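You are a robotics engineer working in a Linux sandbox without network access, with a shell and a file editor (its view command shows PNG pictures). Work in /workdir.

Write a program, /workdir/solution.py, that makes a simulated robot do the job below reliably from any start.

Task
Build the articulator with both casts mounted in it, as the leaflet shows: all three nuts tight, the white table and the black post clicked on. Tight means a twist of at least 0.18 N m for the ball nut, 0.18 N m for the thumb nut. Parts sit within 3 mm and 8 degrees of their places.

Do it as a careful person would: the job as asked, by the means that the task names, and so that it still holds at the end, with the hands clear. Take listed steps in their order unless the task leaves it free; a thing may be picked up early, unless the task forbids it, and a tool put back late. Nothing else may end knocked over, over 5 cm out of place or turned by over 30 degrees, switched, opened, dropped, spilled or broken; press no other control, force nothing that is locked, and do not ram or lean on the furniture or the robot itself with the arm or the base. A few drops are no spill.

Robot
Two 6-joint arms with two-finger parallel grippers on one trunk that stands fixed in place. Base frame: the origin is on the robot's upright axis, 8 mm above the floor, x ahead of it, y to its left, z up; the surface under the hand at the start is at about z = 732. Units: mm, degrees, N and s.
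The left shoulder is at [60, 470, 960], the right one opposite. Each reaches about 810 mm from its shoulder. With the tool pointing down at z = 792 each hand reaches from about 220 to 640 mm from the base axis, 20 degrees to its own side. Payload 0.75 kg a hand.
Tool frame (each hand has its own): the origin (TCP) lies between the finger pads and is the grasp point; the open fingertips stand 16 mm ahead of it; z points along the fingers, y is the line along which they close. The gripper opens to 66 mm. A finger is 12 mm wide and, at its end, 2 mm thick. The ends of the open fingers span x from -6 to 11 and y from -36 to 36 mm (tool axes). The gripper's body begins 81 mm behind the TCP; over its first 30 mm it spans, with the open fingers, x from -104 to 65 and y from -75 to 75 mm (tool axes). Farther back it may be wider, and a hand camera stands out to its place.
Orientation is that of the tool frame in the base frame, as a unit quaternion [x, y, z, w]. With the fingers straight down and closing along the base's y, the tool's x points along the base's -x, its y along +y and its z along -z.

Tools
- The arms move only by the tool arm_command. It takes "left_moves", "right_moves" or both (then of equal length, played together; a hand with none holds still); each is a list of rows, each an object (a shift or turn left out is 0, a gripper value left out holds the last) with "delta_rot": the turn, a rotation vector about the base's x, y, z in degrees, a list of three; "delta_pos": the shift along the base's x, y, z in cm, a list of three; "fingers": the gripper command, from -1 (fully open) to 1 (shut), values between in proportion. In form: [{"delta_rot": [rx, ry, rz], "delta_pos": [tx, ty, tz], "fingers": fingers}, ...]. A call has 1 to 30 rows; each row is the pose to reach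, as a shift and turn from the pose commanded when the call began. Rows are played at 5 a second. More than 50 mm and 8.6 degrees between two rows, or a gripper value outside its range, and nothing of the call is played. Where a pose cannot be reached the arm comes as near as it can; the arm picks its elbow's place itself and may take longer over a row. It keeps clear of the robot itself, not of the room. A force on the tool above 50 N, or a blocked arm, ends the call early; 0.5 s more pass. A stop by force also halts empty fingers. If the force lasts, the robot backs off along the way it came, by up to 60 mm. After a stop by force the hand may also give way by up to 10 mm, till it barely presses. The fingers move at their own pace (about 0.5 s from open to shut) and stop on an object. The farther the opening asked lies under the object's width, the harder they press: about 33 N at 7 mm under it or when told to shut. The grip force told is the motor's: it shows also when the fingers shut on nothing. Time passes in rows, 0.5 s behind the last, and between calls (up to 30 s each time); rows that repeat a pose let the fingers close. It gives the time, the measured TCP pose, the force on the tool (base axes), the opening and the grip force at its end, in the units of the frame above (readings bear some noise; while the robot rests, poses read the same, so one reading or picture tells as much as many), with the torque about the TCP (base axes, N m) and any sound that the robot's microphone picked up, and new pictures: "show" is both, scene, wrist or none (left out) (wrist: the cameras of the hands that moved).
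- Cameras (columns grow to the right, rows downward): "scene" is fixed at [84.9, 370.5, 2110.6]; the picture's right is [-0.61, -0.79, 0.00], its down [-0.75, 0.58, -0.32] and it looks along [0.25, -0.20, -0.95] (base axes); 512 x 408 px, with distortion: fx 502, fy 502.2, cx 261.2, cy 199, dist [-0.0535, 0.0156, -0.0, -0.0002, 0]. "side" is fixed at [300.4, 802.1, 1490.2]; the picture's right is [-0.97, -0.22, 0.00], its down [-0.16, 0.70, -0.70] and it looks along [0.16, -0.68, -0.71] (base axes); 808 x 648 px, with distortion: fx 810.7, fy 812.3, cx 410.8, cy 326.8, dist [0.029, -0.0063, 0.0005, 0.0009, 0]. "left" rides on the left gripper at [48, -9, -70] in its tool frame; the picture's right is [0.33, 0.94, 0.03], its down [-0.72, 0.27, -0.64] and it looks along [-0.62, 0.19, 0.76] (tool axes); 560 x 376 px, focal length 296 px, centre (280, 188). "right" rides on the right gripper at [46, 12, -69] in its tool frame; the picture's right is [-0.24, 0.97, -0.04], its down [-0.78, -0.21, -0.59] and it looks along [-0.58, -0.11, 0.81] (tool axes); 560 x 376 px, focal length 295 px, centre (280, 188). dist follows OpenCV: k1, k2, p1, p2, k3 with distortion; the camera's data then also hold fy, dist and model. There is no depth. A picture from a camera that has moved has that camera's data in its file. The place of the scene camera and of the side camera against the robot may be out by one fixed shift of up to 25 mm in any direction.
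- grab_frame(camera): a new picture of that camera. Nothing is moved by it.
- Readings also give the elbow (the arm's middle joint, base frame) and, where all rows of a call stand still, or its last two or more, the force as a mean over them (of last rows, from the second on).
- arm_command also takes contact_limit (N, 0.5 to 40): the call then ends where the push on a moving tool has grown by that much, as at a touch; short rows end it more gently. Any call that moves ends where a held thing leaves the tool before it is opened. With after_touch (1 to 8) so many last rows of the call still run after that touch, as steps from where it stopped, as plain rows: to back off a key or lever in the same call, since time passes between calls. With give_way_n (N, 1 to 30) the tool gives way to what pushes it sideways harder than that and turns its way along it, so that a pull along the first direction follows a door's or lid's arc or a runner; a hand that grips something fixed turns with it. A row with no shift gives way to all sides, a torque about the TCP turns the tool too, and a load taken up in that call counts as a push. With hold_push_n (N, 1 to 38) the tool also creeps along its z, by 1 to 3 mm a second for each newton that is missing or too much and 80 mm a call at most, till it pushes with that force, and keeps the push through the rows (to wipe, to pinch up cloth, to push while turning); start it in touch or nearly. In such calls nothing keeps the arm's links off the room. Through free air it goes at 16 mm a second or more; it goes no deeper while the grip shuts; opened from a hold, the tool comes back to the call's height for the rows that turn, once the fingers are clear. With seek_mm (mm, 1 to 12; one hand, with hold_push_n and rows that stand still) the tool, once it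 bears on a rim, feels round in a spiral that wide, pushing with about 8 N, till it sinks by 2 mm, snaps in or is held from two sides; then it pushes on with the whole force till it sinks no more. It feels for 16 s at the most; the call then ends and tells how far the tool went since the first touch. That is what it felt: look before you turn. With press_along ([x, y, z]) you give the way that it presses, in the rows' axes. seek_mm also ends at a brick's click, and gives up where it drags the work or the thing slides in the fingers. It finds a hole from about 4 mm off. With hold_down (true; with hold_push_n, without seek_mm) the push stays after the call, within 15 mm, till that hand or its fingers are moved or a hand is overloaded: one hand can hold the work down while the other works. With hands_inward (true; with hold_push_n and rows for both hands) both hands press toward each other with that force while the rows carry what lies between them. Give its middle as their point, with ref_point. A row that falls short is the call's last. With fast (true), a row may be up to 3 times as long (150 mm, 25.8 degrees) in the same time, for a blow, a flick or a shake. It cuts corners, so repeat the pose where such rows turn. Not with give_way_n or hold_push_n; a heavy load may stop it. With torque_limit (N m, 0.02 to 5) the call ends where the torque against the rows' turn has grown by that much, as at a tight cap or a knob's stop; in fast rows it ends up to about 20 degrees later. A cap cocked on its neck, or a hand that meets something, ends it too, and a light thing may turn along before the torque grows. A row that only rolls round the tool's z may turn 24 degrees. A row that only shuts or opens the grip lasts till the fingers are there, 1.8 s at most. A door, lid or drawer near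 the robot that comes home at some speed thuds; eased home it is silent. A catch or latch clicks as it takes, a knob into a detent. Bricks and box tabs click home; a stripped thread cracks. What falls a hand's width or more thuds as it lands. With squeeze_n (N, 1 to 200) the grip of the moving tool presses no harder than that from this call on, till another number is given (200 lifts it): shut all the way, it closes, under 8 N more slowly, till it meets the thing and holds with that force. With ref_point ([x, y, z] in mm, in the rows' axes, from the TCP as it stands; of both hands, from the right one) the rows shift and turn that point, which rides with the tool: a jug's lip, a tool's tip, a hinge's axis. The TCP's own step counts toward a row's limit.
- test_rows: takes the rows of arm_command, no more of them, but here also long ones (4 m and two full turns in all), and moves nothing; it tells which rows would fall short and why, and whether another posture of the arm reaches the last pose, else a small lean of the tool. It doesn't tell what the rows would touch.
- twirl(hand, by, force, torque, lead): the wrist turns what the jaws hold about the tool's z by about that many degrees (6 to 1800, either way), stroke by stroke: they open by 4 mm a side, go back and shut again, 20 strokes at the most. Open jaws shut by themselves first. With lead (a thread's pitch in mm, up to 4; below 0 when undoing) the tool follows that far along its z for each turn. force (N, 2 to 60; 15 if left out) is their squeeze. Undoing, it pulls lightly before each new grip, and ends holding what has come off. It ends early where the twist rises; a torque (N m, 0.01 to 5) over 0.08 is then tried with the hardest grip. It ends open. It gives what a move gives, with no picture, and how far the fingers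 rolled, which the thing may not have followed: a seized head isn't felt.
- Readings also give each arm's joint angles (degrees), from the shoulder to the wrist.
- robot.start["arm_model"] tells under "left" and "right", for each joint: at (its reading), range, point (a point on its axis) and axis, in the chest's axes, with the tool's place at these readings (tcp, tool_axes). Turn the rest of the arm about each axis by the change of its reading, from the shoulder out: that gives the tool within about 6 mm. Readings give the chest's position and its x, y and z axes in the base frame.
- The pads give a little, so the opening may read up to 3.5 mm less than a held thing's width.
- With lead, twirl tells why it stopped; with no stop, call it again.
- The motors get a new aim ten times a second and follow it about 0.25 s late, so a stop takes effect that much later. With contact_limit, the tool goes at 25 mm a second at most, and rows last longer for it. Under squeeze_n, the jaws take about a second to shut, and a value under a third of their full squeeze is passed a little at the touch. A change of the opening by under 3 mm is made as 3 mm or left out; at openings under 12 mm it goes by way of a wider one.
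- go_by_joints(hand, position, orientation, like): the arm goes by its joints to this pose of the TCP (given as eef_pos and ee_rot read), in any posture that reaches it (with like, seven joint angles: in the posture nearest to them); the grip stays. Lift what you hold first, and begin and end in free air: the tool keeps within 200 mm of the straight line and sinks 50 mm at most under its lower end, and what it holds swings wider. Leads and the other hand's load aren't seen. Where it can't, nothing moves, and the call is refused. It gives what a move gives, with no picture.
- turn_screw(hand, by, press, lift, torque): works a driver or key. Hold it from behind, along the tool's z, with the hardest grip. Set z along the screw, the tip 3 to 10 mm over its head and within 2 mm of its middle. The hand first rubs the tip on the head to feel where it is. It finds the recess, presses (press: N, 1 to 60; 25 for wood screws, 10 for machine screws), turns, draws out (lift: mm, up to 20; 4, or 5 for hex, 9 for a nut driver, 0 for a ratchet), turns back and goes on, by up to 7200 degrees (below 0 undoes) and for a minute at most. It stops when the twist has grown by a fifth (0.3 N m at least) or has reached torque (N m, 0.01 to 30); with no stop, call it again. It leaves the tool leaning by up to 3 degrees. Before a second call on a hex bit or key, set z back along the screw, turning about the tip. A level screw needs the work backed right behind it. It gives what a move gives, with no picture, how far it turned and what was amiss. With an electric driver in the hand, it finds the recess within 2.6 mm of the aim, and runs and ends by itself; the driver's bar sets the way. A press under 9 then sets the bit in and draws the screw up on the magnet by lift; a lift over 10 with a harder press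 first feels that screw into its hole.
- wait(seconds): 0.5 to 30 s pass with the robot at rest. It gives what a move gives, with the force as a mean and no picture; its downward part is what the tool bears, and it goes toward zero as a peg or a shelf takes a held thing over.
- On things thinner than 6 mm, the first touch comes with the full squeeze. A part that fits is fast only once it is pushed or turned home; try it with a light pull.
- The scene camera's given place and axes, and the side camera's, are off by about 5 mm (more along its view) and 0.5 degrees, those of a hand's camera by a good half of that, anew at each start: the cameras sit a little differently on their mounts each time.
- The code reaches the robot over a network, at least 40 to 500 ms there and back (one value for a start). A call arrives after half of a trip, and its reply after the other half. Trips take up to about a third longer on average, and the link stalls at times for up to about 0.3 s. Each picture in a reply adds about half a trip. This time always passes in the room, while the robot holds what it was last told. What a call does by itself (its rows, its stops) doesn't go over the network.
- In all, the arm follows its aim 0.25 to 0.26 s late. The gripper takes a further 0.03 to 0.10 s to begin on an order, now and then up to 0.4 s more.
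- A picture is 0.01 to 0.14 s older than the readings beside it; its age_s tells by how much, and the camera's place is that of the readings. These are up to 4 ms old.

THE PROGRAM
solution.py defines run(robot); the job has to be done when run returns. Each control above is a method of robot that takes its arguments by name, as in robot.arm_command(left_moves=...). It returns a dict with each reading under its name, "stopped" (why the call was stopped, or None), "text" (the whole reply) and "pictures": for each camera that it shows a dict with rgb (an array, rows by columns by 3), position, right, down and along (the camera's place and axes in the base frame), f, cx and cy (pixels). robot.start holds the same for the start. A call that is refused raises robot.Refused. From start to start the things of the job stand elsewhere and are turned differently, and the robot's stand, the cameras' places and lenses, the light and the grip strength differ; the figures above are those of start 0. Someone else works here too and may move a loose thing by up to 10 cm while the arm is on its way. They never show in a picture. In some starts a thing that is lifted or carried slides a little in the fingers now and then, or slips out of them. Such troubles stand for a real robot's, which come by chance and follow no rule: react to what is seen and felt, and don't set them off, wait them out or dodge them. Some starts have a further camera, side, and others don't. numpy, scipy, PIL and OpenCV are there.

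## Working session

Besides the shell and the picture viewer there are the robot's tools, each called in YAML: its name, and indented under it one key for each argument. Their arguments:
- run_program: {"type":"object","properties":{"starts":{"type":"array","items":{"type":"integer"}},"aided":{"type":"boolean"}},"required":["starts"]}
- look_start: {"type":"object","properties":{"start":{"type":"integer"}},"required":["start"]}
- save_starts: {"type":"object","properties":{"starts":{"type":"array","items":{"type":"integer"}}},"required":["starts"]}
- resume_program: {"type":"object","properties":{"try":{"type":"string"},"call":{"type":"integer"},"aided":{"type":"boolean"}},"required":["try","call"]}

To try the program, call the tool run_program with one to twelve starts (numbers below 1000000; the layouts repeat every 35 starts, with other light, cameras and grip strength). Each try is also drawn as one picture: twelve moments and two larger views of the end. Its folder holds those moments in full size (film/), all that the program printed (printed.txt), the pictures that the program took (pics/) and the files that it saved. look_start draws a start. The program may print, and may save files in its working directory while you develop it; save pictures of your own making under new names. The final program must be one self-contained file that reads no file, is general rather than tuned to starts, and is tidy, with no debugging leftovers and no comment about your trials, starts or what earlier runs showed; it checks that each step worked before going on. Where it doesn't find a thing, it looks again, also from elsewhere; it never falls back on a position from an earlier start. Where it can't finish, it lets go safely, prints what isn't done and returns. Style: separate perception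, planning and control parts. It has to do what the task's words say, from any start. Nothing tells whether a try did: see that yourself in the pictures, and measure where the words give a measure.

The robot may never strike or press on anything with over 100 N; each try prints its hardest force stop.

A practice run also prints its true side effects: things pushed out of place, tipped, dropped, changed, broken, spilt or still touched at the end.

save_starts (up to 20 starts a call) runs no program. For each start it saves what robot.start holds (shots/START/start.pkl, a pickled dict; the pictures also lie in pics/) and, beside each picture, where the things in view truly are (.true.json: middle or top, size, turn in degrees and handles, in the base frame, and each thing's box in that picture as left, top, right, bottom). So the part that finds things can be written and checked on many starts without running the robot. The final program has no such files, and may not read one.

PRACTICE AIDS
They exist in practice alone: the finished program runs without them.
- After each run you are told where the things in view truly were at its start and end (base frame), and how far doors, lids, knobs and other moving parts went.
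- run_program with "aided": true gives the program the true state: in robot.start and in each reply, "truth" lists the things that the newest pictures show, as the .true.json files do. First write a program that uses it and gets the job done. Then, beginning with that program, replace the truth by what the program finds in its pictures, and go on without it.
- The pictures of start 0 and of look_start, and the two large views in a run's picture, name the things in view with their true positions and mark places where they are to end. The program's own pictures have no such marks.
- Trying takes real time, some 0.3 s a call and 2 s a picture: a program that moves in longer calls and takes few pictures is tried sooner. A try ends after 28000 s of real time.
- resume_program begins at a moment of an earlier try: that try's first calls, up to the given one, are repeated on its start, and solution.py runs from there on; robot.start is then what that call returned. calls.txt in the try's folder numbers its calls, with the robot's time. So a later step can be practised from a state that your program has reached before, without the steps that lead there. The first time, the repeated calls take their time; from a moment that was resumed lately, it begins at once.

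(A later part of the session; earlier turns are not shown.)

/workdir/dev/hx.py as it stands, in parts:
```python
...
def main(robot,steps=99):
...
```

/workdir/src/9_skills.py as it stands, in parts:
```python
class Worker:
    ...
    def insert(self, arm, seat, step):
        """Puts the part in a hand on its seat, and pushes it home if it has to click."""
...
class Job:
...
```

```bash
cd /workdir && sed -n 1,330p src/9_skills.py
```

```text
class Worker:
    """Looks, grips, sets down, presses and screws with the two arms."""

    # x, y, z, yaw and lean of the left tool for a look over its half of the bench
    SURVEY = ((240, 40, 1010, -30, -15), (360, 160, 1060, 90, -30), (440, 120, 1060, 60, -30),
              (480, 280, 1060, 90, -30), (480, 320, 1010, 30, -30), (520, 280, 1010, -90, -15),
              (520, 320, 1010, -60, -15), (520, 360, 1060, -90, -30), (240, 400, 1010, -90, -30),
              (320, 400, 1060, 0, -30))
    PARKING = (300, 480, 1010, 0, 0)
    NEAR, FAR = (190, 230, 280, 340, 410), (290, 350, 420)  # distances to look from
    CLICK_FORCES = (12, 22, 30, 36)
    PECKS = ((0, 0), (0, 0), (2, 0), (-2, 0), (0, 1.5), (0, -1.5))  # where a part is tried, along the tool's x and y
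    BRACE_FORCE = 20
    TIGHT = 0.31  # N m as the wrist reads it, with its friction of up to 0.07

    def __init__(self, robot):
        self.world = World(robot.start)
        self.belief, self.frame = self.world.belief, self.world.part(FRAME)
        self.finder, self.planner, self.snagged = Finder(self.world), None, None
        self.arms = {side: Arm(robot, hand) for side, hand in self.world.hands.items()}
        for side, arm in self.arms.items():
            arm.partner = self.arms[OTHER[side]]

    # ---- Moving about ----

    @staticmethod
    def posture(arm, x, y, z, yaw, lean):
        mirror = np.sign(SHOULDER[arm.side][1])
        return pose(pointing_down(mirror * yaw, lean), (x, mirror * y, z))

    def park(self, arm, solids=()):
        goal = self.posture(arm, *self.PARKING)
        if np.linalg.norm(arm.miss(goal, FINGERTIP)) > 50:
            path = self.planner.flight(arm.side, arm.tool, goal, solids) if self.planner else [arm.joints_for(goal)]
            arm.follow(path)

    def fly(self, arm, goal, opening=None, solids=()):
        """Takes a hand through the air. The other one makes room, unless it is among the solids to avoid."""
        if not solids:
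            self.park(arm.partner)
        arm.follow(self.planner.flight(arm.side, arm.tool, goal, solids), rest=3, opening=opening, show="wrist")

    # ---- Looking ----

    def tour(self, aside=0):
        """Shots of the whole bench."""
        shots = []
        for side, order in (("left", 1), ("right", -1)):
            arm = self.arms[side]
            if self.world.load(side):
                continue
            self.park(arm.partner)
            if self.planner:
                self.park(arm)
            for x, y, z, yaw, lean in self.SURVEY[::order]:
                goal = self.posture(arm, x - abs(aside), y, z, yaw + aside, lean)
                arm.follow([arm.joints_for(goal)], rest=3, show="wrist")
                shots.append(arm.shot())
        return shots

    def survey(self):
        """Calibrates the hands, finds the parts and maps the bench. A part or two may be left for a closer search."""
        shots = [arm.shot() for arm in self.arms.values()]
        for aside in (0, 20, -20):
            shots += self.tour(aside)
            if not aside:
                for shot in shots:
                    self.world.see_fingers(shot)
                self.finder.learn_bench_colour(shots)
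            self.finder.find_kit(shots)
            missing = [part.kind for part in self.world.kit if not part.known]
            if len(missing) < 3 and not {FRAME, STAND} & set(missing):
                self.finder.bench = BenchMap(self.finder, shots)
                self.planner = Planner(self.world, self.finder.bench)
                return
        raise Trouble("not found: " + ", ".join(kind.name for kind in missing))

    def glances(self, spot, distances):
        """Shots of a spot (bench axes) from three sides."""
        shots = []
        for side, tool in self.planner.viewpoints(spot + self.world.bench_height * UP, distances):
            self.fly(self.arms[side], tool, FULL_OPENING)
            shots.append(self.arms[side].shot())
        return shots

    def inspect(self, part, spot):
        """Looks closely for a part at a spot. Returns the evidence that it is there."""
        part.lose()
        shots = self.glances(spot, self.NEAR)
        return self.finder.find_tumbled(part, shots, spot) if shots else 0.0

    def hunt(self, part, shots, area):
        """Follows up what the shots show of a lost part in an area. Tells whether it is found."""
        if part is self.frame:
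            return self.finder.find_frame(shots, area) > 0
        best = 0.0, None
        for spot in self.finder.suspects(part.kind, shots, area):
            best = max(best, (self.inspect(part, spot), part.local), key=lambda find: find[0])
            if best[0] > 0.45:
                return True
        if best[0]:
            self.belief.restart(part, self.world.bench, best[1], spread(1.0, 1.5))
        return best[0] > 0

    def search(self, part):
        """Finds a part anew: first around where it was last, then all over the bench."""
        part.lose()
        spot = part.place()[:3, 3] * (1, 1, 0)
        shots = self.glances(spot, self.FAR) if spot[0] > WORK_AREA[0, 0] else []
        if shots and self.hunt(part, shots, np.clip(spot[:2] + [[-170], [170]], *WORK_AREA)):
            return
        if not self.hunt(part, shots + self.tour(self.world.random.uniform(-15, 15)), WORK_AREA):
            raise Trouble(f"the {part.kind.name} is nowhere to be seen")

    def take_stock(self):
        """Looks closely at which way round the post lies."""
        post = self.world.part(POST)
        if post.known:
            self.inspect(post, carry(post.local, post.shape.centre))

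    def find_lost_parts(self):
        for part in self.world.kit:
            if not part.known:
                self.search(part)

    def look(self, arm, part):
        if part is self.world.load(arm.side):
            deviations, about = self.world.leeway(part)
            self.belief.loosen(part, 0.08 * deviations, about)
        return self.world.watch(arm.shot(), part)

    def look_at_work(self, arm):
        """Follows the frame, the parts on it and the part in the hand. Tells whether the work is still there."""
        if self.world.load(arm.side):
            self.look(arm, self.world.load(arm.side))
        return self.look(arm, self.frame) >= 0

    def follow_work(self, arm):
        if not self.look_at_work(arm):
            raise Trouble("the frame is out of sight")

    # ---- Taking and putting ----

    def pick(self, arm, part, grasp):
        """Takes a part and lifts it clear."""
        def goal(back=0.0):
            return part.place() @ grasp.tool @ shift(z=-back)

        def approach():
            self.fly(arm, goal(55), grasp.opening)
            if self.look(arm, part) < 0 and not found_anew:
                return False
            if self.world.correct_turn([arm.shot()], part):
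                raise Trouble(f"the {part.kind.name} is turned otherwise than it seemed")
            arm.move(goal(18), 12, show="wrist")
            return self.look(arm, part) >= 0 or found_anew

        planned, found_anew = goal(), False
        while not approach():
            self.search(part)
            if not close(planned, goal(), 8, 12):
                raise Trouble(f"the {part.kind.name} has been moved")
            found_anew = True
        arm.settle(goal(18), FINGERTIP, (grasp.opening - grasp.width) / 6, 3)
        arm.move(goal(), 5)
        arm.settle(goal(), FINGERTIP, 0.8, 3)
        self.close_on(arm, part, grasp)
        if part is self.frame:
            arm.move(shift(z=3) @ self.planner.drag(arm.side, part.place(), arm.tool) @ arm.tool, 5, free=False)
        arm.lift(max(HOLDS[part.kind].lift, self.planner.way_out(part) + 8), HOLDS[part.kind].pace)
        self.look(arm, part)

    def close_on(self, arm, part, grasp):
        if not arm.grip(0, squeeze_n=HOLDS[part.kind].squeeze) or not -6 < arm.opening - grasp.width < 5:
            raise Trouble(f"the fingers did not close on the {part.kind.name}")
        self.belief.hand_over(part, arm.hand.tool)
        pads = grasp.tool @ pose(None, FINGERTIP)
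        self.belief.loosen(part, spread((0.6, 1.5, 0.3), (0.7, 0.7, 2.0)), pads)
        self.belief.assume(arm.hand.tool, part, invert(grasp.tool), spread((9, 0.4, 9), 30), pads)

    def lower(self, arm, place, entry, look, allowance=np.inf):
        """Lowers the part in a hand to a place, which is asked for anew after each look. Tells if it got down."""
        part = self.world.load(arm.side)

        def goal(height):
            return shift(z=height) @ place() @ invert(part.local)

        def sink(height):
            arm.move(goal(height - 2.5), 3 if height > entry - 25 else 7, free=False)
            if height:
                self.look(arm, part)
            miss = arm.miss(goal(height), part.local[:3, 3])
            return arm.clicked or miss[2] < allowance and np.linalg.norm(miss[:2]) < allowance + 3

        arm.move(goal(entry + 7), 10, show="wrist")
        look(arm)
        arm.settle(goal(entry + 3), part.local[:3, 3], 0.5)
        for height in sorted({max(entry - 9, 0), 0}, reverse=True):
            down = sink(height)
            if not down and part.kind is not PIN:
                arm.wiggle(goal(height), part.local[:3, 3])
                down = sink(height)
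            if not down:
                arm.move(shift(z=goal(entry + 4)[2, 3] - arm.tool[2, 3]) @ arm.tool, 6, free=False)
                return False
        return True

    def let_go(self, arm, parent):
        """Opens the hand and draws it back. If the part has clung to a finger before, that is first stripped off it."""
        part, width = self.world.load(arm.side), arm.opening
        held, opening = part.local, min(width + 12, FULL_OPENING)
        arm.relax()
        self.belief.hand_over(part, parent)
        if part.clingy:
            arm.grip(width + 4)
            arm.move(shift(z=-4) @ arm.tool, 2, free=False)
        arm.grip(opening, squeeze_n=200)
        slowly = arm.line(arm.tool @ shift(z=-24), 6)
        arm.follow(slowly + [arm.joints_for(arm.tool @ shift(z=-back)) for back in (38, 55)], show="wrist")
        fit = self.world.match(arm.shot(), part, spread(1.0, 1.5))
        if fit and fit.quality > 0.45:
            return
        arm.grip(0, squeeze_n=HOLDS[part.kind].squeeze)
        if abs(arm.opening - width) < 3:
            part.clingy = True
            self.belief.restart(part, arm.hand.tool, held, spread(1.0, 2.0))
            raise Trouble(f"the {part.kind.name} clings to a finger")
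        arm.grip(opening, squeeze_n=200)

    def put_down(self, arm, place=None):
        """Stands or lays the part in a hand on the bench, at the given place if it can go there as it is held."""
        part = self.world.load(arm.side)
        for _ in range(3):
            if place is None or not self.planner.fits(arm.side, place):
                place = self.planner.put_away(arm.side)
            if place is None:
                raise Trouble(f"there is no room to put the {part.kind.name} down")
            self.fly(arm, shift(z=35) @ place @ invert(part.local))
            self.look(arm, part)
            if self.planner.fits(arm.side, place):
                break
        self.lower(arm, lambda: place, 3, lambda _: self.look(arm, part))
        self.let_go(arm, self.world.bench)
        deviations, about = self.world.leeway(part)
        self.belief.restart(part, self.world.bench, invert(self.world.bench.place()) @ place, 0.3 * deviations, about)
        if self.look(arm, part) <= 0 or not upright(place):
            self.search(part)

    def hover(self, arm, goal):
        """Takes a hand to a pose high over the work, and makes sure that the work is still below."""
        for _ in range(3):
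            self.fly(arm, goal())
            if self.look_at_work(arm):
                return
            before = self.frame.place()
            self.search(self.frame)
            if not close(before, self.frame.place(), 15, 10):
                raise Trouble("the frame has been moved")
        raise Trouble("the frame does not show clearly")

    def insert(self, arm, seat, step):
        """Puts the part in a hand on its seat, and pushes it home if it has to click."""
        part = self.world.load(arm.side)
        self.hover(arm, lambda: shift(z=step.entry + 35) @ seat() @ invert(part.local))
        if not self.planner.fits(arm.side, seat()):
            raise Trouble(f"the {part.kind.name} cannot be put in as it is held")
        try:
            self.peck(arm, seat, step)
            if step.fastening:
                arm.push_home(part.local[:3, 3], self.CLICK_FORCES[:-1])
        except Trouble:
            if not arm.clicked:
                raise
        part.clicked_on = arm.clicked and step.fastening == "click"
        self.leave_on(arm, seat())

    def peck(self, arm, seat, step):
        """Lowers the part in a hand till it goes in, a little aside each further time."""
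        part = self.world.load(arm.side)
        held = part.local

        def make_sure(_):
            self.follow_work(arm)
            swivel = angle_between(part.local[:3, 2], held[:3, 2])
            if swivel > 22 or swivel > 5 and not self.planner.fits(arm.side, seat()):
                raise Trouble(f"the {part.kind.name} has swivelled in the fingers")

        for attempt, aside in enumerate(self.PECKS):
            aside = shift(*arm.tool[:2, :2] @ aside)
            allowance = min(2.2 + 0.5 * attempt, 3.7) + 2 * bool(step.fastening)
            if self.lower(arm, lambda: aside @ seat(), step.entry, make_sure, allowance):
                return
        raise Trouble(f"the {step.kind.name} does not go in")

    def leave_on(self, arm, seat):
        part = self.world.load(arm.side)
        self.let_go(arm, self.frame)
        self.belief.restart(part, self.frame, invert(self.frame.place()) @ seat, spread(0.5, (0.5, 0.5, 1.2)))

    # ---- Pressing and screwing ----

    def poke(self, part):
        """Pushes a part that stands on its stud home with the fingertips. Returns the arm that did."""
        top = carry(self.world.sized(part.place()), part.shape.height * UP)
        _, side, tool = self.planner.poke(SHOULDER, top, Obstacles(self.planner.bench, self.planner.layout(part)), 4.0)
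        if not side:
            raise Trouble(f"no hand can push the {part.kind.name} home")
        arm = self.arms[side]
        try:
            self.touch(arm, invert(self.frame.place()) @ tool)
            arm.push_home(FINGERTIP, self.CLICK_FORCES)
        finally:
            part.clicked_on = arm.clicked
        arm.withdraw()
        return arm

    def touch(self, arm, tool, solids=()):
        """Sets the shut fingertips on the work. The tool's pose is given in the frame's axes."""
        self.fly(arm, self.frame.place() @ tool @ shift(z=-60), 0, solids)
        self.follow_work(arm)
        arm.move(shift(z=5) @ self.frame.place() @ tool, 12, show="wrist")
        self.look_at_work(arm)
        arm.settle(shift(z=4) @ self.frame.place() @ tool, FINGERTIP, 0.8, 3)
        arm.move(shift(z=-3) @ self.frame.place() @ tool, 3, free=False)

    def screw(self, arm, nut, seat, step):
        """Runs a nut down its thread and tightens it. For a ball nut the other hand holds the frame down."""
        helper = arm.partner if step.kind is BALL_NUT else None
```

```bash
cd /workdir && sed -n 330,640p src/9_skills.py
```

```text
        helper = arm.partner if step.kind is BALL_NUT else None
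        self.hover(arm, lambda: arm.upright_at(seat()[:3, 3] + (step.entry + 32) * UP, -STROKE))
        sweep = self.planner.sweep(arm.side, seat())
        try:
            if helper:
                tool = self.planner.brace(arm.side, self.frame.place(), seat(), self.planner.layout(nut))[2]
                if tool is None:
                    raise Trouble("no hand can hold the frame")
                self.touch(helper, invert(self.frame.place()) @ tool, sweep)
                helper.press(self.BRACE_FORCE)
            if self.world.load(arm.side):
                self.start_nut(arm, helper, nut, lambda: shift(z=step.entry - 1) @ seat())
            self.run_down(arm, helper, nut, seat, step)
        finally:
            if helper:
                helper.withdraw()
                self.park(helper, sweep)

    def start_nut(self, arm, helper, nut, landing):
        """Sets the nut in a hand on its thread and gives it a turn. If it has not caught, it is turned back first."""
        def make_sure(_):
            self.follow_work(arm)
            if angle_between(nut.local[:3, 2], -UP) > 4:
                raise Trouble(f"the {nut.kind.name} sits askew in the fingers")

        make_sure(arm)
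        turn = pose(rot_z(heading((invert(landing()) @ nut.place())[:3, 0])))
        for attempt, aside in enumerate(self.PECKS):
            aside = shift(*0.6 * arm.tool[:2, :2] @ aside)
            if self.lower(arm, lambda: aside @ landing() @ turn, 1, make_sure, 1.3 + 0.5 * attempt):
                arm.spin(arm.joints, np.arange(8, STROKE - arm.joints[5], 8), 4, nut.local[:3, 3], torque_limit=0.15)
                height = nut.place()[2, 3] - landing()[2, 3]
                if height < 0 or (arm.tug() if helper else height < 1):
                    return
                arm.spin(arm.joints, -np.arange(8, STROKE + 7 + arm.joints[5], 8), -2, nut.local[:3, 3])
                arm.move(shift(z=6) @ arm.tool, 3, free=False)
        raise Trouble(f"the {nut.kind.name} does not catch its thread")

    def run_down(self, arm, helper, nut, seat, step):
        """Turns a nut that is on its thread stroke by stroke till it is tight, and lets go of it."""
        height, twists = nut.place()[2, 3] - seat()[2, 3], []
        try:
            for _ in range(int(step.entry) + 7):
                height = self.regrip(arm, nut, seat, height)
                roll, push = arm.joints[5], 0 if helper else 4 if height > 2 else 8
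                free = arm.spin(arm.joints, np.arange(8, STROKE - roll, 8), push, NUT_PAD, torque_limit=0.05)
                if not free or arm.twist > 0.18:
                    twists.append(self.tighten(arm, helper))
                height = max(0.0, height - THREAD_PITCH * (arm.joints[5] - roll) / 360)
                if twists and twists[-1] > self.TIGHT or sum(twist > self.TIGHT - 0.09 for twist in twists) > 2:
                    return
            raise Trouble(f"the {nut.kind.name} does not get tight")
        finally:
            if self.world.load(arm.side):
                self.leave_on(arm, shift(z=height) @ seat())

    def regrip(self, arm, nut, seat, height):
        """Lets go of a nut, rolls back and takes it again. Returns its height over its seat."""
        hold = HOLDS[nut.kind]
        width = self.world.scale * hold.lines[0][0]
        local = invert(self.frame.place()) @ shift(z=height) @ seat()
        self.belief.restart(nut, self.frame, local, spread((0.5, 0.5, 0.6), 0.3))
        arm.relax()
        arm.grip(width + 11)
        arm.move(shift(z=8) @ arm.tool, 4, rest=0)
        arm.follow([arm.joints_for(arm.upright_at(nut.place()[:3, 3] + (hold.tips + 10) * UP, -STROKE))],
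                   rest=3, fast=True, show="wrist")
        self.look_at_work(arm)
        if self.look(arm, nut) < -0.02:
            nut.lose()
            raise Trouble(f"the {nut.kind.name} has come off")
        goal = arm.upright_at(nut.place()[:3, 3] + max(hold.tips, 3.0 - height) * UP, -STROKE)
        arm.move(goal, 4)
        arm.settle(goal, NUT_PAD, 0.6, 4)
        self.close_on(arm, nut, Grasp(invert(nut.place()) @ goal, width, 0))
        return nut.place()[2, 3] - seat()[2, 3]

    def tighten(self, arm, helper):
        """Turns on in small steps till the twist is high enough or the fingers slip. Returns the highest twist."""
        if helper:
            helper.press(self.BRACE_FORCE)
        start, opening, twist = arm.joints, arm.opening, 0.0
        for angle in np.arange(5, min(50, JOINT_STOPS[1, 5] - start[5]), 4):
            if twist > self.TIGHT or arm.opening < max(opening - 3, 15):
                break
            arm.spin(start, [angle] * 2, 0 if helper else 15, NUT_PAD)
            twist = max(twist, arm.twist)
        return twist

    # ---- After trouble ----

    def recover(self):
        """Frees the hands and raises them. What one holds is put away, or failing that, let down where it is."""
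        for arm in self.arms.values():
            part = self.world.load(arm.side)
            if part and arm.opening > 4 and part is not self.snagged:
                self.snagged = part
                arm.move(shift(z=self.planner.way_out(part)) @ arm.tool, 6, free=False)
                self.put_down(arm)
                continue
            if part:
                part.lose()
                if arm.opening > 4:
                    arm.descend(self.altitude(arm) + 8)
            if self.altitude(arm) < 160:
                arm.relax()
                arm.grip(min(arm.opening + 12, FULL_OPENING))
                arm.withdraw()
        self.snagged = None

    def altitude(self, arm):
        return carry(arm.tool, FINGERTIP)[2] - self.world.bench_height

    def clear_hands(self):
        self.recover()
        for arm in self.arms.values():
            self.park(arm)


# ======================================================================================
# The job
# ======================================================================================

class Job:
    ATTEMPTS, PATIENCE = 7, 30  # the most setbacks in one step and in all

    def __init__(self, robot):
        self.worker = Worker(robot)
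        self.world, self.frame = self.worker.world, self.worker.frame
        self.mounted, self.site, self.attempt, self.setbacks = [], np.eye(4), 0, 0

    @property
    def steps_left(self):
        return STEPS[len(self.mounted):]

    def seat(self, step):
        """Where a step's part has to go, lined up with the part that takes it."""
        seat = self.worker.planner.seat(step, self.frame.place())
        if step.guide is not FRAME:
            own = next(other for other in STEPS if other.kind is step.guide)
            guide = self.world.sized(self.world.part(step.guide).place())
            seat[:2, 3] = carry(guide, np.subtract(step.seat, own.seat))[:2]
        return seat

    def fetch(self, part, place, sides=SHOULDER, step=None):
        """Takes a part so that it can be put at a place, by way of the bench if need be. Returns that last leg."""
        worker = self.worker
        for _ in range(4):
            leg = worker.planner.next_leg(part, place, sides, step)[0]
            if not leg.side:
                break
            worker.pick(worker.arms[leg.side], part, leg.grasp)
            if leg.place is place:
                return leg
            worker.put_down(worker.arms[leg.side], leg.place @ leg.twin)
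        raise Trouble(f"no hand can bring the {part.kind.name} to its place")

    def place_frame(self):
        """Moves the frame, unless the hands can build on it where it stands."""
        for _ in range(3):
            if close(self.site, self.frame.place(), 12, 8):
                return
            site = self.worker.planner.site()
            self.site = self.frame.place() if site is None else site
            if site is not None:
                self.worker.put_down(self.worker.arms[self.fetch(self.frame, site).side], site)

    def prepare(self):
        """Brings the frame to where the hands can build on it, and clears away the parts that it would hem in."""
        self.worker.find_lost_parts()
        self.place_frame()
        for part, leg in self.worker.planner.clearings():
            self.worker.pick(self.worker.arms[leg.side], part, leg.grasp)
            self.worker.put_down(self.worker.arms[leg.side], leg.place @ leg.twin)

    def started(self, part, step):
        """Whether a part is on its seat already, or on the thread or the stud that leads there."""
        if not step.fastening:
            return self.in_place(part, step)
        x, y, z, _, tilt = self.misfit(part, step)
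        return np.hypot(x, y) < 3 and abs(z) < step.entry + 2 and tilt < 20

    def mount(self, part, step):
        """Does one step of the leaflet, or what is left of it after a setback."""
        worker, planner = self.worker, self.worker.planner
        started = self.started(part, step)
        if step.fastening == "screw":
            sides = planner.screwing_sides(step, self.frame.place(), planner.layout(part))
            if not sides:
                raise Trouble(f"no hand can turn the {part.kind.name} where the frame stands")
            side = min(sides, key=sides.get) if started else self.fetch(part, self.seat(step), sides, step).side
            arm = worker.arms[side]
            worker.screw(arm, part, lambda: self.seat(step), step)
            self.check(arm, part, step)
        elif not started:
            leg = self.fetch(part, self.seat(step), step=step)
            worker.insert(worker.arms[leg.side], lambda: self.seat(step) @ leg.twin, step)
            self.check(worker.arms[leg.side], part, step)
        elif not step.fastening and self.sits_right(part, step) is False:
            raise Trouble(f"the {part.kind.name} does not sit right")
        if step.fastening == "click" and not part.clicked_on:
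            self.check(worker.poke(part), part, step)
            if not part.clicked_on:
                raise Trouble(f"the {part.kind.name} has not clicked")

    def misfit(self, part, step):
        """How far a part's middle is from its place along the frame's axes, and by how much it is turned and tilted."""
        miss = invert(self.worker.planner.seat(step, self.frame.place())) @ part.place()
        centre, yaw = self.world.scale * part.shape.centre, heading(miss[:3, 0])
        return (*(carry(miss, centre) - rot_z(yaw * (part.kind.period < 360)) @ centre),
                wrap(yaw, part.kind.period) if part.kind.period else 0.0, angle_between(miss[:3, 2], UP))

    def in_place(self, part, step):
        x, y, z, yaw, tilt = self.misfit(part, step)
        return np.linalg.norm((x, y, 0 if step.fastening == "click" else z)) < 2.8 and np.hypot(yaw, tilt) < 6.5

    def sits_right(self, part, step, arm=None):
        """Whether a part is seen on its seat, from where an arm is or else from elsewhere. None if it does not show."""
        worker, before, evidence = self.worker, self.world.belief.snapshot(), 0.0
        views = worker.planner.viewpoints(part.place()[:3, 3], worker.NEAR)[:2]
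        for side, tool in [(arm.side, None), *views] if arm else views:
            self.world.belief.restore(before)
            if tool is not None:
                worker.fly(worker.arms[side], tool, FULL_OPENING)
            if not worker.look_at_work(worker.arms[side]):
                worker.search(self.frame)
                before = self.world.belief.snapshot()
            evidence = worker.look(worker.arms[side], part)
            if part.clicked_on or evidence > 0 and self.in_place(part, step):
                return True
        if evidence < -0.02:
            part.lose()
        return None if -0.02 <= evidence <= 0 else False

    def check(self, arm, part, step):
        if not self.sits_right(part, step, arm):
            raise Trouble(f"the {part.kind.name} does not sit right")

    def last_step_undone(self):
        last = STEPS[len(self.mounted) - 1]
        loose = bool(self.mounted) and not last.fastening and last.entry < 25
        return loose and self.sits_right(self.mounted[-1], last) is False

    def advance(self):
        """Does the next step of the leaflet. After a setback, it first makes sure of where things are."""
        if not self.frame.known:
            self.worker.search(self.frame)
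        if self.attempt and not self.mounted:
            self.prepare()
        step = self.steps_left[0]
        loose = [part for part in self.world.kit if part.kind is step.kind and part not in self.mounted]
        part = nearest(loose, self.seat(step))
        if not part.known or self.attempt in (2, 4) and part.parent is not self.frame:
            self.worker.search(part)
            if self.started(part, step):
                self.world.belief.hand_over(part, self.frame)
        if self.attempt and part.parent is not self.frame and self.last_step_undone():
            self.mounted.pop()
        else:
            self.mount(part, step)
            self.mounted.append(part)

    def persist(self, action):
        """Tries an action till it comes off, and brings the hands to order after each failure."""
        failures = []
        for attempt in range(self.ATTEMPTS):
            self.attempt = attempt
            try:
                if self.worker.planner:
                    self.worker.planner.setbacks = failures
                if attempt:
                    self.worker.recover()
                return action()
            except (Trouble, ValueError, cv2.error) as trouble:  # the last two come of a picture that cannot be fitted
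                print(f"Setback: {trouble}.")
                failures += [arm.tool for arm in self.worker.arms.values()]
                self.setbacks += 1
        raise Trouble("too many setbacks in one step")

    def build(self):
        if not self.worker.planner:
            self.persist(self.worker.survey)
            self.persist(self.worker.take_stock)
            self.persist(self.prepare)
        while self.steps_left:
            if self.setbacks > self.PATIENCE:
                raise Trouble("too many setbacks")
            self.persist(self.advance)


def run(robot):
    job = Job(robot)
    try:
        job.build()
        print("The articulator is built.")
    except Trouble as trouble:
        print(f"Giving up: {trouble}. Not done: {', '.join(step.kind.name for step in job.steps_left)}.")
    try:
        job.persist(job.worker.clear_hands)
    except Trouble:
        print("Not done: the hands are not clear.")
```

```bash
cd /workdir && grep -n "def main" -A40 dev/hx.py; ls runs | tail -8; cat runs/053*196/printed.txt; cat runs/053*197/printed.txt
```

```text
107:def main(robot,steps=99):
108-    S.t0=time.time(); install(); R=Rob(robot); S.start=robot.start; init=Job.__init__
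109-    def make(j,r):
110-        S.job=j
111-        if robot.start['time_s']>1:
112-            fn=open('/workdir/dev/resume.txt').read().strip(); S.n=int(os.path.basename(fn)[1:-4]); vars(j).update(vars(pickle.load(open(fn,'rb'))))
113-            for a in j.worker.arms.values(): a.robot=r
114-            for p in j.world.kit: p.clingy=getattr(p,'clingy',False)
115-        else: init(j,r)
116-    Job.__init__=make
117-    def stop(j,p,st):
118-        if len(j.mounted)>=steps or os.path.exists('/workdir/STOP'): raise KeyboardInterrupt
119-    wrap_(Job,'mount',before=stop)
120-    try: sol.run(R); log('END',len(S.job.mounted),'real',round(time.time()-S.t0))
121-    except KeyboardInterrupt: dump('stop')
122-    except Exception: log('CRASH',traceback.format_exc()[-1200:]); print('CRASH')
123-    if S.shots: pickle.dump((S.start,S.shots),open('survey.pkl','wb'))
052_start191
052_start192
053_start193
053_start194
053_start195
053_start196
053_start197
053_start198
Setback: the fingers did not close on the cross bar.
Setback: the cross bar has been moved.
Setback: no hand can bring the cross bar to its place.
Setback: no hand can bring the cross bar to its place.
Setback: no hand can bring the cross bar to its place.
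Setback: no hand can bring the cross bar to its place.
Setback: no hand can bring the cross bar to its place.
Giving up: too many setbacks in one step. Not done: cross bar, ball nut, ball nut, black plate, white table, yellow cast, wax bite, blue cast, red plate, upper arm, thumb nut, black post, incisal pin.
Setback: something is in the way of the right hand.
Setback: something is in the way of the right hand.
Setback: the right arm was stopped: stopped in row 18 (right hand): the arm was blocked; the commanded pose is now the measured one.
Setback: the frame is nowhere to be seen.
Setback: the frame is nowhere to be seen.
Setback: the frame is nowhere to be seen.
Setback: the frame is nowhere to be seen.
Giving up: too many setbacks in one step. Not done: column, column, cross bar, ball nut, ball nut, black plate, white table, yellow cast, wax bite, blue cast, red plate, upper arm, thumb nut, black post, incisal pin.
```

```bash
cd /workdir && cat src/8_control.py
```

```text
# ======================================================================================
# Control
# ======================================================================================

class Trouble(Exception):
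    """A step did not come off as it should."""


STROKE = 165.0  # the tool rolls from minus this to this while it turns a nut
THREAD_PITCH = 1.0


class Arm:
    """Drives one arm. Its joints are soft and stick, so each aim leads its joint by a learnt angle."""

    LINK_WEIGHTS = (7.8, 7.4, 8.3)  # N: upper arm, forearm, hand
    SAG = np.array([0.0, 0.145, 0.105, 0.65, 0.35, 0.0])  # degrees for each N m of the arm's own weight
    SOFTNESS = np.array([0.29, 0.29, 0.19, 1.3, 0.62, 1.44])  # degrees for each N m of a load
    STICTION = np.array([0.15, 0.6, 0.18, 0.14, 0.18, 0.19])  # degrees
    LIFT = np.array([0.0, -0.2, 0.0, 0.0, 0.0, 0.0])  # degrees: the shoulder rubs harder on its way up
    NEGLIGIBLE = np.array([0.012, 0.03, 0.02, 0.04, 0.04, 0.12])  # degrees
    ASTRAY = spread(12.0, 2.5)  # a tool that ends farther off than this is blocked, or a row fell short

    def __init__(self, robot, hand):
        self.robot, self.hand, self.side, self.partner = robot, hand, hand.side, None
        self.joints = joint_reading(robot.start, self.side)
        self.ways = np.zeros(6)
        self.burden, self.pace, self.clicked = 0.0, 1.0, False
        self.learnt = {way: np.zeros(6) for way in (-1, 1)}
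        self.aim = self.joints + self.lead(self.joints, self.ways)
        self.take_reply(robot.start)

    @property
    def tool(self):
        self.hand.take_posture(self.joints, self.ways, self.opening)
        return self.hand.tool.place()

    @property
    def twist(self):
        """The torque against tightening, in N m."""
        return self.reply[f"{self.side}_torque"][2]

    def take_reply(self, reply):
        joints = joint_reading(reply, self.side)
        self.ways = np.where(np.abs(joints - self.joints) > 0.2, np.sign(joints - self.joints), self.ways)
        self.reply, self.joints, self.opening = reply, joints, reply[f"{self.side}_gripper_width"]
        self.hand.take_posture(self.joints, self.ways, self.opening)

    def weight_torques(self, joints):
        tool, points, axes = chain(self.side, joints)
        centres = (points[1] + points[2]) / 2, (points[2] + points[3]) / 2, carry(tool, np.array([-5.0, 0, -105.0]))
        torques = np.zeros(6)
        for weight, centre, count in zip(self.LINK_WEIGHTS, centres, (2, 3, 6)):
            torques[:count] -= weight * np.cross(axes, centre - points)[:count, 2] / 1000
        return torques

    def learnt_lead(self, ways):
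        return ((1 + ways) * self.learnt[1] + (1 - ways) * self.learnt[-1]) / 2

    def lead(self, joints, ways):
        """How far the aim has to lie from the joints to turn them these ways, or to leave them at rest."""
        weight = self.weight_torques(joints)
        return (ways * (self.STICTION + 0.06 * np.abs(weight)) - self.SAG * weight + self.LIFT + self.learnt_lead(ways)
                - self.burden * self.give(joints, FINGERTIP))

    def give(self, joints, point):
        """How far the joints yield to each newton that bears down on a point which rides with the tool."""
        tool, points, axes = chain(self.side, joints)
        return -self.SOFTNESS * np.cross(axes, carry(tool, point) - points)[:, 2] / 1000

    def thrust(self, joints, force, point):
        """The lead with which the joints push such a point straight down."""
        return self.lead(joints, np.array([0, 1, 1, 0, 0, 0]) * min(1.0, force / 5)) + force * self.give(joints, point)

    def slack_aim(self):
        """The aim with which the arm stays where it is and presses on nothing. A stop leaves it so."""
        return self.joints - self.SAG * self.weight_torques(self.joints)

    def rows_between(self, first, last, speed):
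        step = to_twist(invert(forward(self.side, first)) @ forward(self.side, last))
        turn = max(np.degrees(np.linalg.norm(step[3:])), abs(last[5] - first[5]))
        count = int(max(np.linalg.norm(step[:3]) / 49, turn / 8.5) / speed) + 1
        if count == 1:
            return [last]
        aims = np.linspace(first, last, count + 1 + count // 8)
        return [row for pair in zip(aims, aims[1:]) for row in self.rows_between(*pair, speed)]

    def play(self, aims, opening=None, **options):
        """Sends the aims, with as many rows between them as the robot's limits ask for."""
        speed = 2.5 if options.get("fast") else self.pace
        rows = [row for pair in zip([self.aim, *aims], aims) for row in self.rows_between(*pair, speed)]
        grip = {} if opening is None else {"fingers": float(np.clip(1 - 2 * opening / FULL_OPENING, -1, 1))}
        show = options.pop("show", "none")
        while rows:
            batch, rows = rows[:30], rows[30:]
            origin = forward(self.side, self.aim)
            moves = [dict(delta_pos=((tool[:3, 3] - origin[:3, 3]) / 10).tolist(),
                          delta_rot=np.degrees(to_twist(pose(tool[:3, :3] @ origin[:3, :3].T))[3:]).tolist(), **grip)
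                     for tool in (forward(self.side, aim) for aim in batch)]
            try:
                reply = self.robot.arm_command(**{f"{self.side}_moves": moves}, **options,
                                               show="none" if rows else show)
            except self.robot.Refused as refusal:
                raise Trouble(f"a move was refused: {refusal}") from refusal
            self.clicked |= any(sound in reply["text"].partition("heard")[2] for sound in ("snap", "click"))
            for arm in (self, self.partner):
                arm.take_reply(reply)
                if reply["stopped"]:
                    arm.aim = arm.slack_aim()
            if reply["stopped"]:
                return False
            self.aim = batch[-1]
        return True

    def follow(self, path, free=True, rest=2, push=0.0, **options):
        """Takes the joints along a path. In free air, it learns the lead from where they end."""
        start, aims = self.joints, []
        for before, joints in zip([start, *path], path):
            ways = np.sign(joints - before) * (np.abs(joints - before) > self.NEGLIGIBLE)
            aims.append(joints + self.lead(joints, ways) + push * self.give(joints, FINGERTIP))
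        if not self.play(aims + aims[-1:] * rest, **options):
            raise Trouble(f"the {self.side} arm was stopped: {self.reply['stopped']}")
        if not free or not rest:
            return
        lag = path[-1] - self.joints
        if self.error(lag + self.learnt_lead(ways)) < 1:
            for way in self.learnt:
                self.learnt[way] += np.where(ways == way, 0.25, 0.08 * np.abs(ways)) * lag
            return
        self.start_afresh()
        self.follow(path[-1:], False, rest, **options)
        if self.error(path[-1] - self.joints) > 1.4:
            self.start_afresh()
            raise Trouble(f"something is in the way of the {self.side} hand")

    def error(self, lag):
        """How far off a lag of the joints puts the tool, as a share of what can be expected at the most."""
        off = invert(forward(self.side, self.joints)) @ forward(self.side, self.joints + lag)
        return np.linalg.norm(to_twist(off) / self.ASTRAY)

    def start_afresh(self):
        """Forgets the learnt leads, and twitches till friction stops the call: that puts the aim where the arm is."""
        self.learnt = {way: np.zeros(6) for way in (-1, 1)}
        self.play([self.aim + (0, -0.3, -0.6, 0, 0.6, 0), self.aim] * 3, contact_limit=0.5)

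    def joints_for(self, tool):
        joints = self.hand.joints_near(tool)
        if np.linalg.norm(self.hand.tool_at(joints)[:3, 3] - tool[:3, 3]) > 40:
            raise Trouble(f"the {self.side} arm cannot reach that far")
        return joints

    def line(self, goal, step):
        start = self.tool
        twist = to_twist(invert(start) @ goal)
        count = int(max(np.linalg.norm(twist[:3]) / step, np.degrees(np.linalg.norm(twist[3:])) / 7.5)) + 1
        return [self.joints_for(start @ from_twist(twist * k / count)) for k in range(1, count + 1)]

    def move(self, goal, step=20.0, **options):
        """Takes the tool along a straight line."""
        self.follow(self.line(goal, step), **options)

    def miss(self, goal, point):
        """How far a point that rides with the tool is from where it should be."""
        return carry(self.tool, point) - carry(goal, point)

    def settle(self, goal, point, tolerance, tries=6):
        """Brings a point that rides with the tool right over its place."""
        for _ in range(tries):
            miss = self.miss(goal, point)
            if np.linalg.norm(miss[:2]) < tolerance and abs(miss[2]) < 0.5 + 2 * tolerance:
                break
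            self.move(goal)

    def shot(self):
        """A picture from where the arm rests."""
        if self.side not in (self.reply.get("pictures") or {}):
            self.play([self.aim], show="wrist")
        return Shot(self.side, View(self.reply["pictures"][self.side]), self.joints, self.ways, self.opening)

    def grip(self, opening, **options):
        return self.play([self.aim] * 2, opening, **options)

    def relax(self):
        """Stops pressing, but does not turn back."""
        self.burden, self.pace, self.clicked = 0.0, 1.0, False
        self.play([np.append((self.joints + self.lead(self.joints, np.zeros(6)))[:5], self.aim[5])] * 2)

    def lift(self, height, pace):
        """Lifts a load that is to be carried at a share of the full pace, and learns its weight from the arm's sag."""
        goal, self.pace = shift(z=height) @ self.tool, pace
        self.move(goal, 8, free=False, show="wrist")
        loaded = forward(self.side, self.joints + self.give(self.joints, FINGERTIP))
        each = loaded[2, 3] - forward(self.side, self.joints)[2, 3]
        self.burden = np.clip((self.miss(goal, FINGERTIP)[2] + 1.0) / each, 0, 2 / pace)

    def wiggle(self, goal, point):
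        """Rubs a point that rides with the tool round in a small spiral over its goal, so that a hole finds its peg."""
        tool = shift(z=self.miss(goal, point)[2]) @ goal
        about = pose(None, carry(tool, point))
        rubs = [pose(rot_z(1.5 * np.sin(phase / 35)), rot_z(phase) @ (0.6 + phase / 450, 0, 0))
                for phase in range(0, 1080, 40)]
        self.follow([self.joints_for(about @ rub @ invert(about) @ tool) for rub in rubs], free=False, rest=0, push=3.5)

    def press(self, force, point=FINGERTIP):
        return self.play([self.joints + self.thrust(self.joints, force, point)] * 3)

    def push_home(self, point, forces):
        """Pushes harder and harder till a click is heard."""
        height = self.tool[2, 3]
        for force in forces:
            if self.clicked or self.tool[2, 3] < height - 7 or not self.press(force, point):
                break

    def withdraw(self):
        self.relax()
        self.move(shift(z=6) @ self.tool, 3, rest=0)
        self.move(self.tool @ shift(z=-55), 12, show="wrist")

    def tug(self):
        """Pulls lightly upward. Tells whether what the hand holds is fast."""
        height = self.tool[2, 3]
        self.move(shift(z=8) @ self.tool, 4, free=False)
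        return self.tool[2, 3] < height + 5.5

    def descend(self, depth):
        """Lowers the tool by a depth at most, till it or its load rests on something."""
        start = self.tool
        for goal in (shift(z=-drop) @ start for drop in np.arange(8, depth, 8)):
            self.move(goal, 4, free=False)
            if self.miss(goal, FINGERTIP)[2] > 5:
                break

    def spin(self, start, angles, force, point, **options):
        """Turns the tool from a posture about the line through the wrist and a point, and pushes that point down."""
        tool, points, _ = chain(self.side, start)
        wrist, axis = pose(None, points[3]), unit(carry(tool, point) - points[3])
        path = [inverse(self.side, wrist @ from_twist([0, 0, 0, *np.radians(angle) * axis]) @ invert(wrist) @ tool)
                for angle in angles]
        return self.play([joints + self.thrust(joints, force, point) for joints in path], **options)

    def upright_at(self, point, roll):
        """The tool pose that has the nut pad at a point, with the last joint at an angle."""
        yaw = heading(point - SHOULDER[self.side]) - roll - self.hand.arm.misreading[5]
        rotation = pointing_down(yaw, np.degrees(NUT_PAD[0] / (WRIST_TO_TOOL + NUT_PAD[2])))
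        return pose(rotation, point - rotation @ NUT_PAD)
```

```bash
cd /workdir && cat > solution.py <<'E'
import sys; sys.path.insert(0,'/workdir/dev')
import hx
def run(robot):
    hx.Job.ATTEMPTS=4
    hx.main(robot, steps=3)
E
ls STOP 2>/dev/null; echo ok
```

```text
ok
```

run_program:
  starts: [196,197]
  aided: true

```text
start 196: the program ran to its end; ended at 348 s after 115 calls; force stops 0; side effects: none; picture: runs/054_start196/film.png
truly, at the start (base frame, mm): articulator frame middle [439.0, -8.0, 781.0], turned 174.0 degrees; column middle [440.0, 351.0, 764.0], turned 107.0 degrees; column middle [328.0, -32.0, 764.0], turned -35.0 degrees; cross bar middle [663.0, 150.0, 751.0], turned 76.0 degrees; black mounting plate middle [457.0, -418.0, 739.0], turned -35.0 degrees; yellow mounted cast middle [498.0, -241.0, 750.0], turned 18.0 degrees; wax bite middle [372.0, -299.0, 752.0], turned 170.0 degrees; blue mounted cast middle [557.0, -143.0, 753.0], turned -148.0 degrees; red mounting plate middle [628.0, -294.0, 745.0], turned -27.0 degrees; upper arm middle [546.0, 175.0, 756.0], turned 170.0 degrees; incisal pin middle [415.0, 109.0, 796.0], turned -95.0 degrees; ball nut middle [358.0, 320.0, 744.0], turned 169.0 degrees; ball nut middle [635.0, 313.0, 744.0], turned 99.0 degrees; pin table middle [492.0, 320.0, 738.0], turned -17.0 degrees; thumb nut middle [412.0, 271.0, 748.0], turned -116.0 degrees; prop post middle [618.0, -66.0, 738.0], turned 22.0 degrees
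truly, at the end (base frame, mm): articulator frame middle [398.0, -70.0, 781.0], turned -179.0 degrees; column middle [345.0, -126.0, 780.0], turned -116.0 degrees; column middle [452.0, -125.0, 780.0], turned 86.0 degrees; cross bar middle [399.0, -126.0, 817.0], turned 1.0 degrees; black mounting plate middle [457.0, -418.0, 739.0], turned -35.0 degrees; yellow mounted cast middle [498.0, -241.0, 750.0], turned 18.0 degrees; wax bite middle [372.0, -299.0, 752.0], turned 170.0 degrees; blue mounted cast middle [557.0, -143.0, 753.0], turned -148.0 degrees; red mounting plate middle [628.0, -294.0, 745.0], turned -27.0 degrees; upper arm middle [546.0, 175.0, 756.0], turned 170.0 degrees; incisal pin middle [415.0, 109.0, 796.0], turned -95.0 degrees; ball nut middle [358.0, 320.0, 744.0], turned 169.0 degrees; ball nut middle [635.0, 313.0, 744.0], turned 99.0 degrees; pin table middle [492.0, 320.0, 738.0], turned -17.0 degrees; thumb nut middle [412.0, 271.0, 748.0], turned -116.0 degrees; prop post middle [618.0, -66.0, 738.0], turned 22.0 degrees

start 197: the program ran to its end; ended at 460 s after 115 calls; force stops 0; side effects: none; picture: runs/054_start197/film.png
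truly, at the start (base frame, mm): articulator frame middle [494.0, -5.0, 786.0], turned -20.0 degrees; column middle [321.0, 428.0, 769.0], turned 7.0 degrees; column middle [282.0, 193.0, 779.0], turned 114.0 degrees; cross bar middle [549.0, 277.0, 757.0], turned -83.0 degrees; black mounting plate middle [454.0, -206.0, 744.0], turned -104.0 degrees; yellow mounted cast middle [308.0, 0.0, 755.0], turned -61.0 degrees; wax bite middle [395.0, -370.0, 757.0], turned 82.0 degrees; blue mounted cast middle [589.0, -142.0, 757.0], turned -166.0 degrees; red mounting plate middle [366.0, -199.0, 750.0], turned -94.0 degrees; upper arm middle [441.0, 287.0, 762.0], turned -89.0 degrees; incisal pin middle [319.0, 212.0, 801.0], turned -79.0 degrees; ball nut middle [274.0, 424.0, 749.0], turned -118.0 degrees; ball nut middle [400.0, 147.0, 749.0], turned -52.0 degrees; pin table middle [381.0, 446.0, 743.0], turned 14.0 degrees; thumb nut middle [494.0, 170.0, 743.0], turned 64.0 degrees; prop post middle [579.0, 168.0, 743.0], turned -61.0 degrees
truly, at the end (base frame, mm): articulator frame middle [406.0, -112.0, 789.0], turned -7.0 degrees; column middle [321.0, 428.0, 769.0], turned 7.0 degrees; column middle [282.0, 193.0, 779.0], turned 114.0 degrees; cross bar middle [549.0, 277.0, 757.0], turned -83.0 degrees; black mounting plate middle [454.0, -206.0, 744.0], turned -104.0 degrees; yellow mounted cast middle [308.0, 0.0, 755.0], turned -61.0 degrees; wax bite middle [395.0, -370.0, 757.0], turned 82.0 degrees; blue mounted cast middle [589.0, -142.0, 757.0], turned -166.0 degrees; red mounting plate middle [365.0, -199.0, 750.0], turned -94.0 degrees; upper arm middle [441.0, 287.0, 762.0], turned -89.0 degrees; incisal pin middle [319.0, 212.0, 801.0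], turned -79.0 degrees; ball nut middle [274.0, 424.0, 749.0], turned -118.0 degrees; ball nut middle [401.0, 147.0, 749.0], turned -52.0 degrees; pin table middle [381.0, 446.0, 743.0], turned 14.0 degrees; thumb nut middle [494.0, 170.0, 743.0], turned 64.0 degrees; prop post middle [579.0, 168.0, 743.0], turned -61.0 degrees
Setback: something is in the way of the right hand.
Setback: something is in the way of the right hand.
Setback: the right arm was stopped: stopped in row 17 (right hand): the held thing left the tool; the commanded pose is now the measured one.
Setback: the right arm was stopped: stopped in row 8 (right hand): the held thing left the tool; the commanded pose is now the measured one.
Giving up: too many setbacks in one step. Not done: column, column, cross bar, ball nut, ball nut, black plate, white table, yellow cast, wax bite, blue cast, red plate, upper arm, thumb nut, black post, incisal pin.
```

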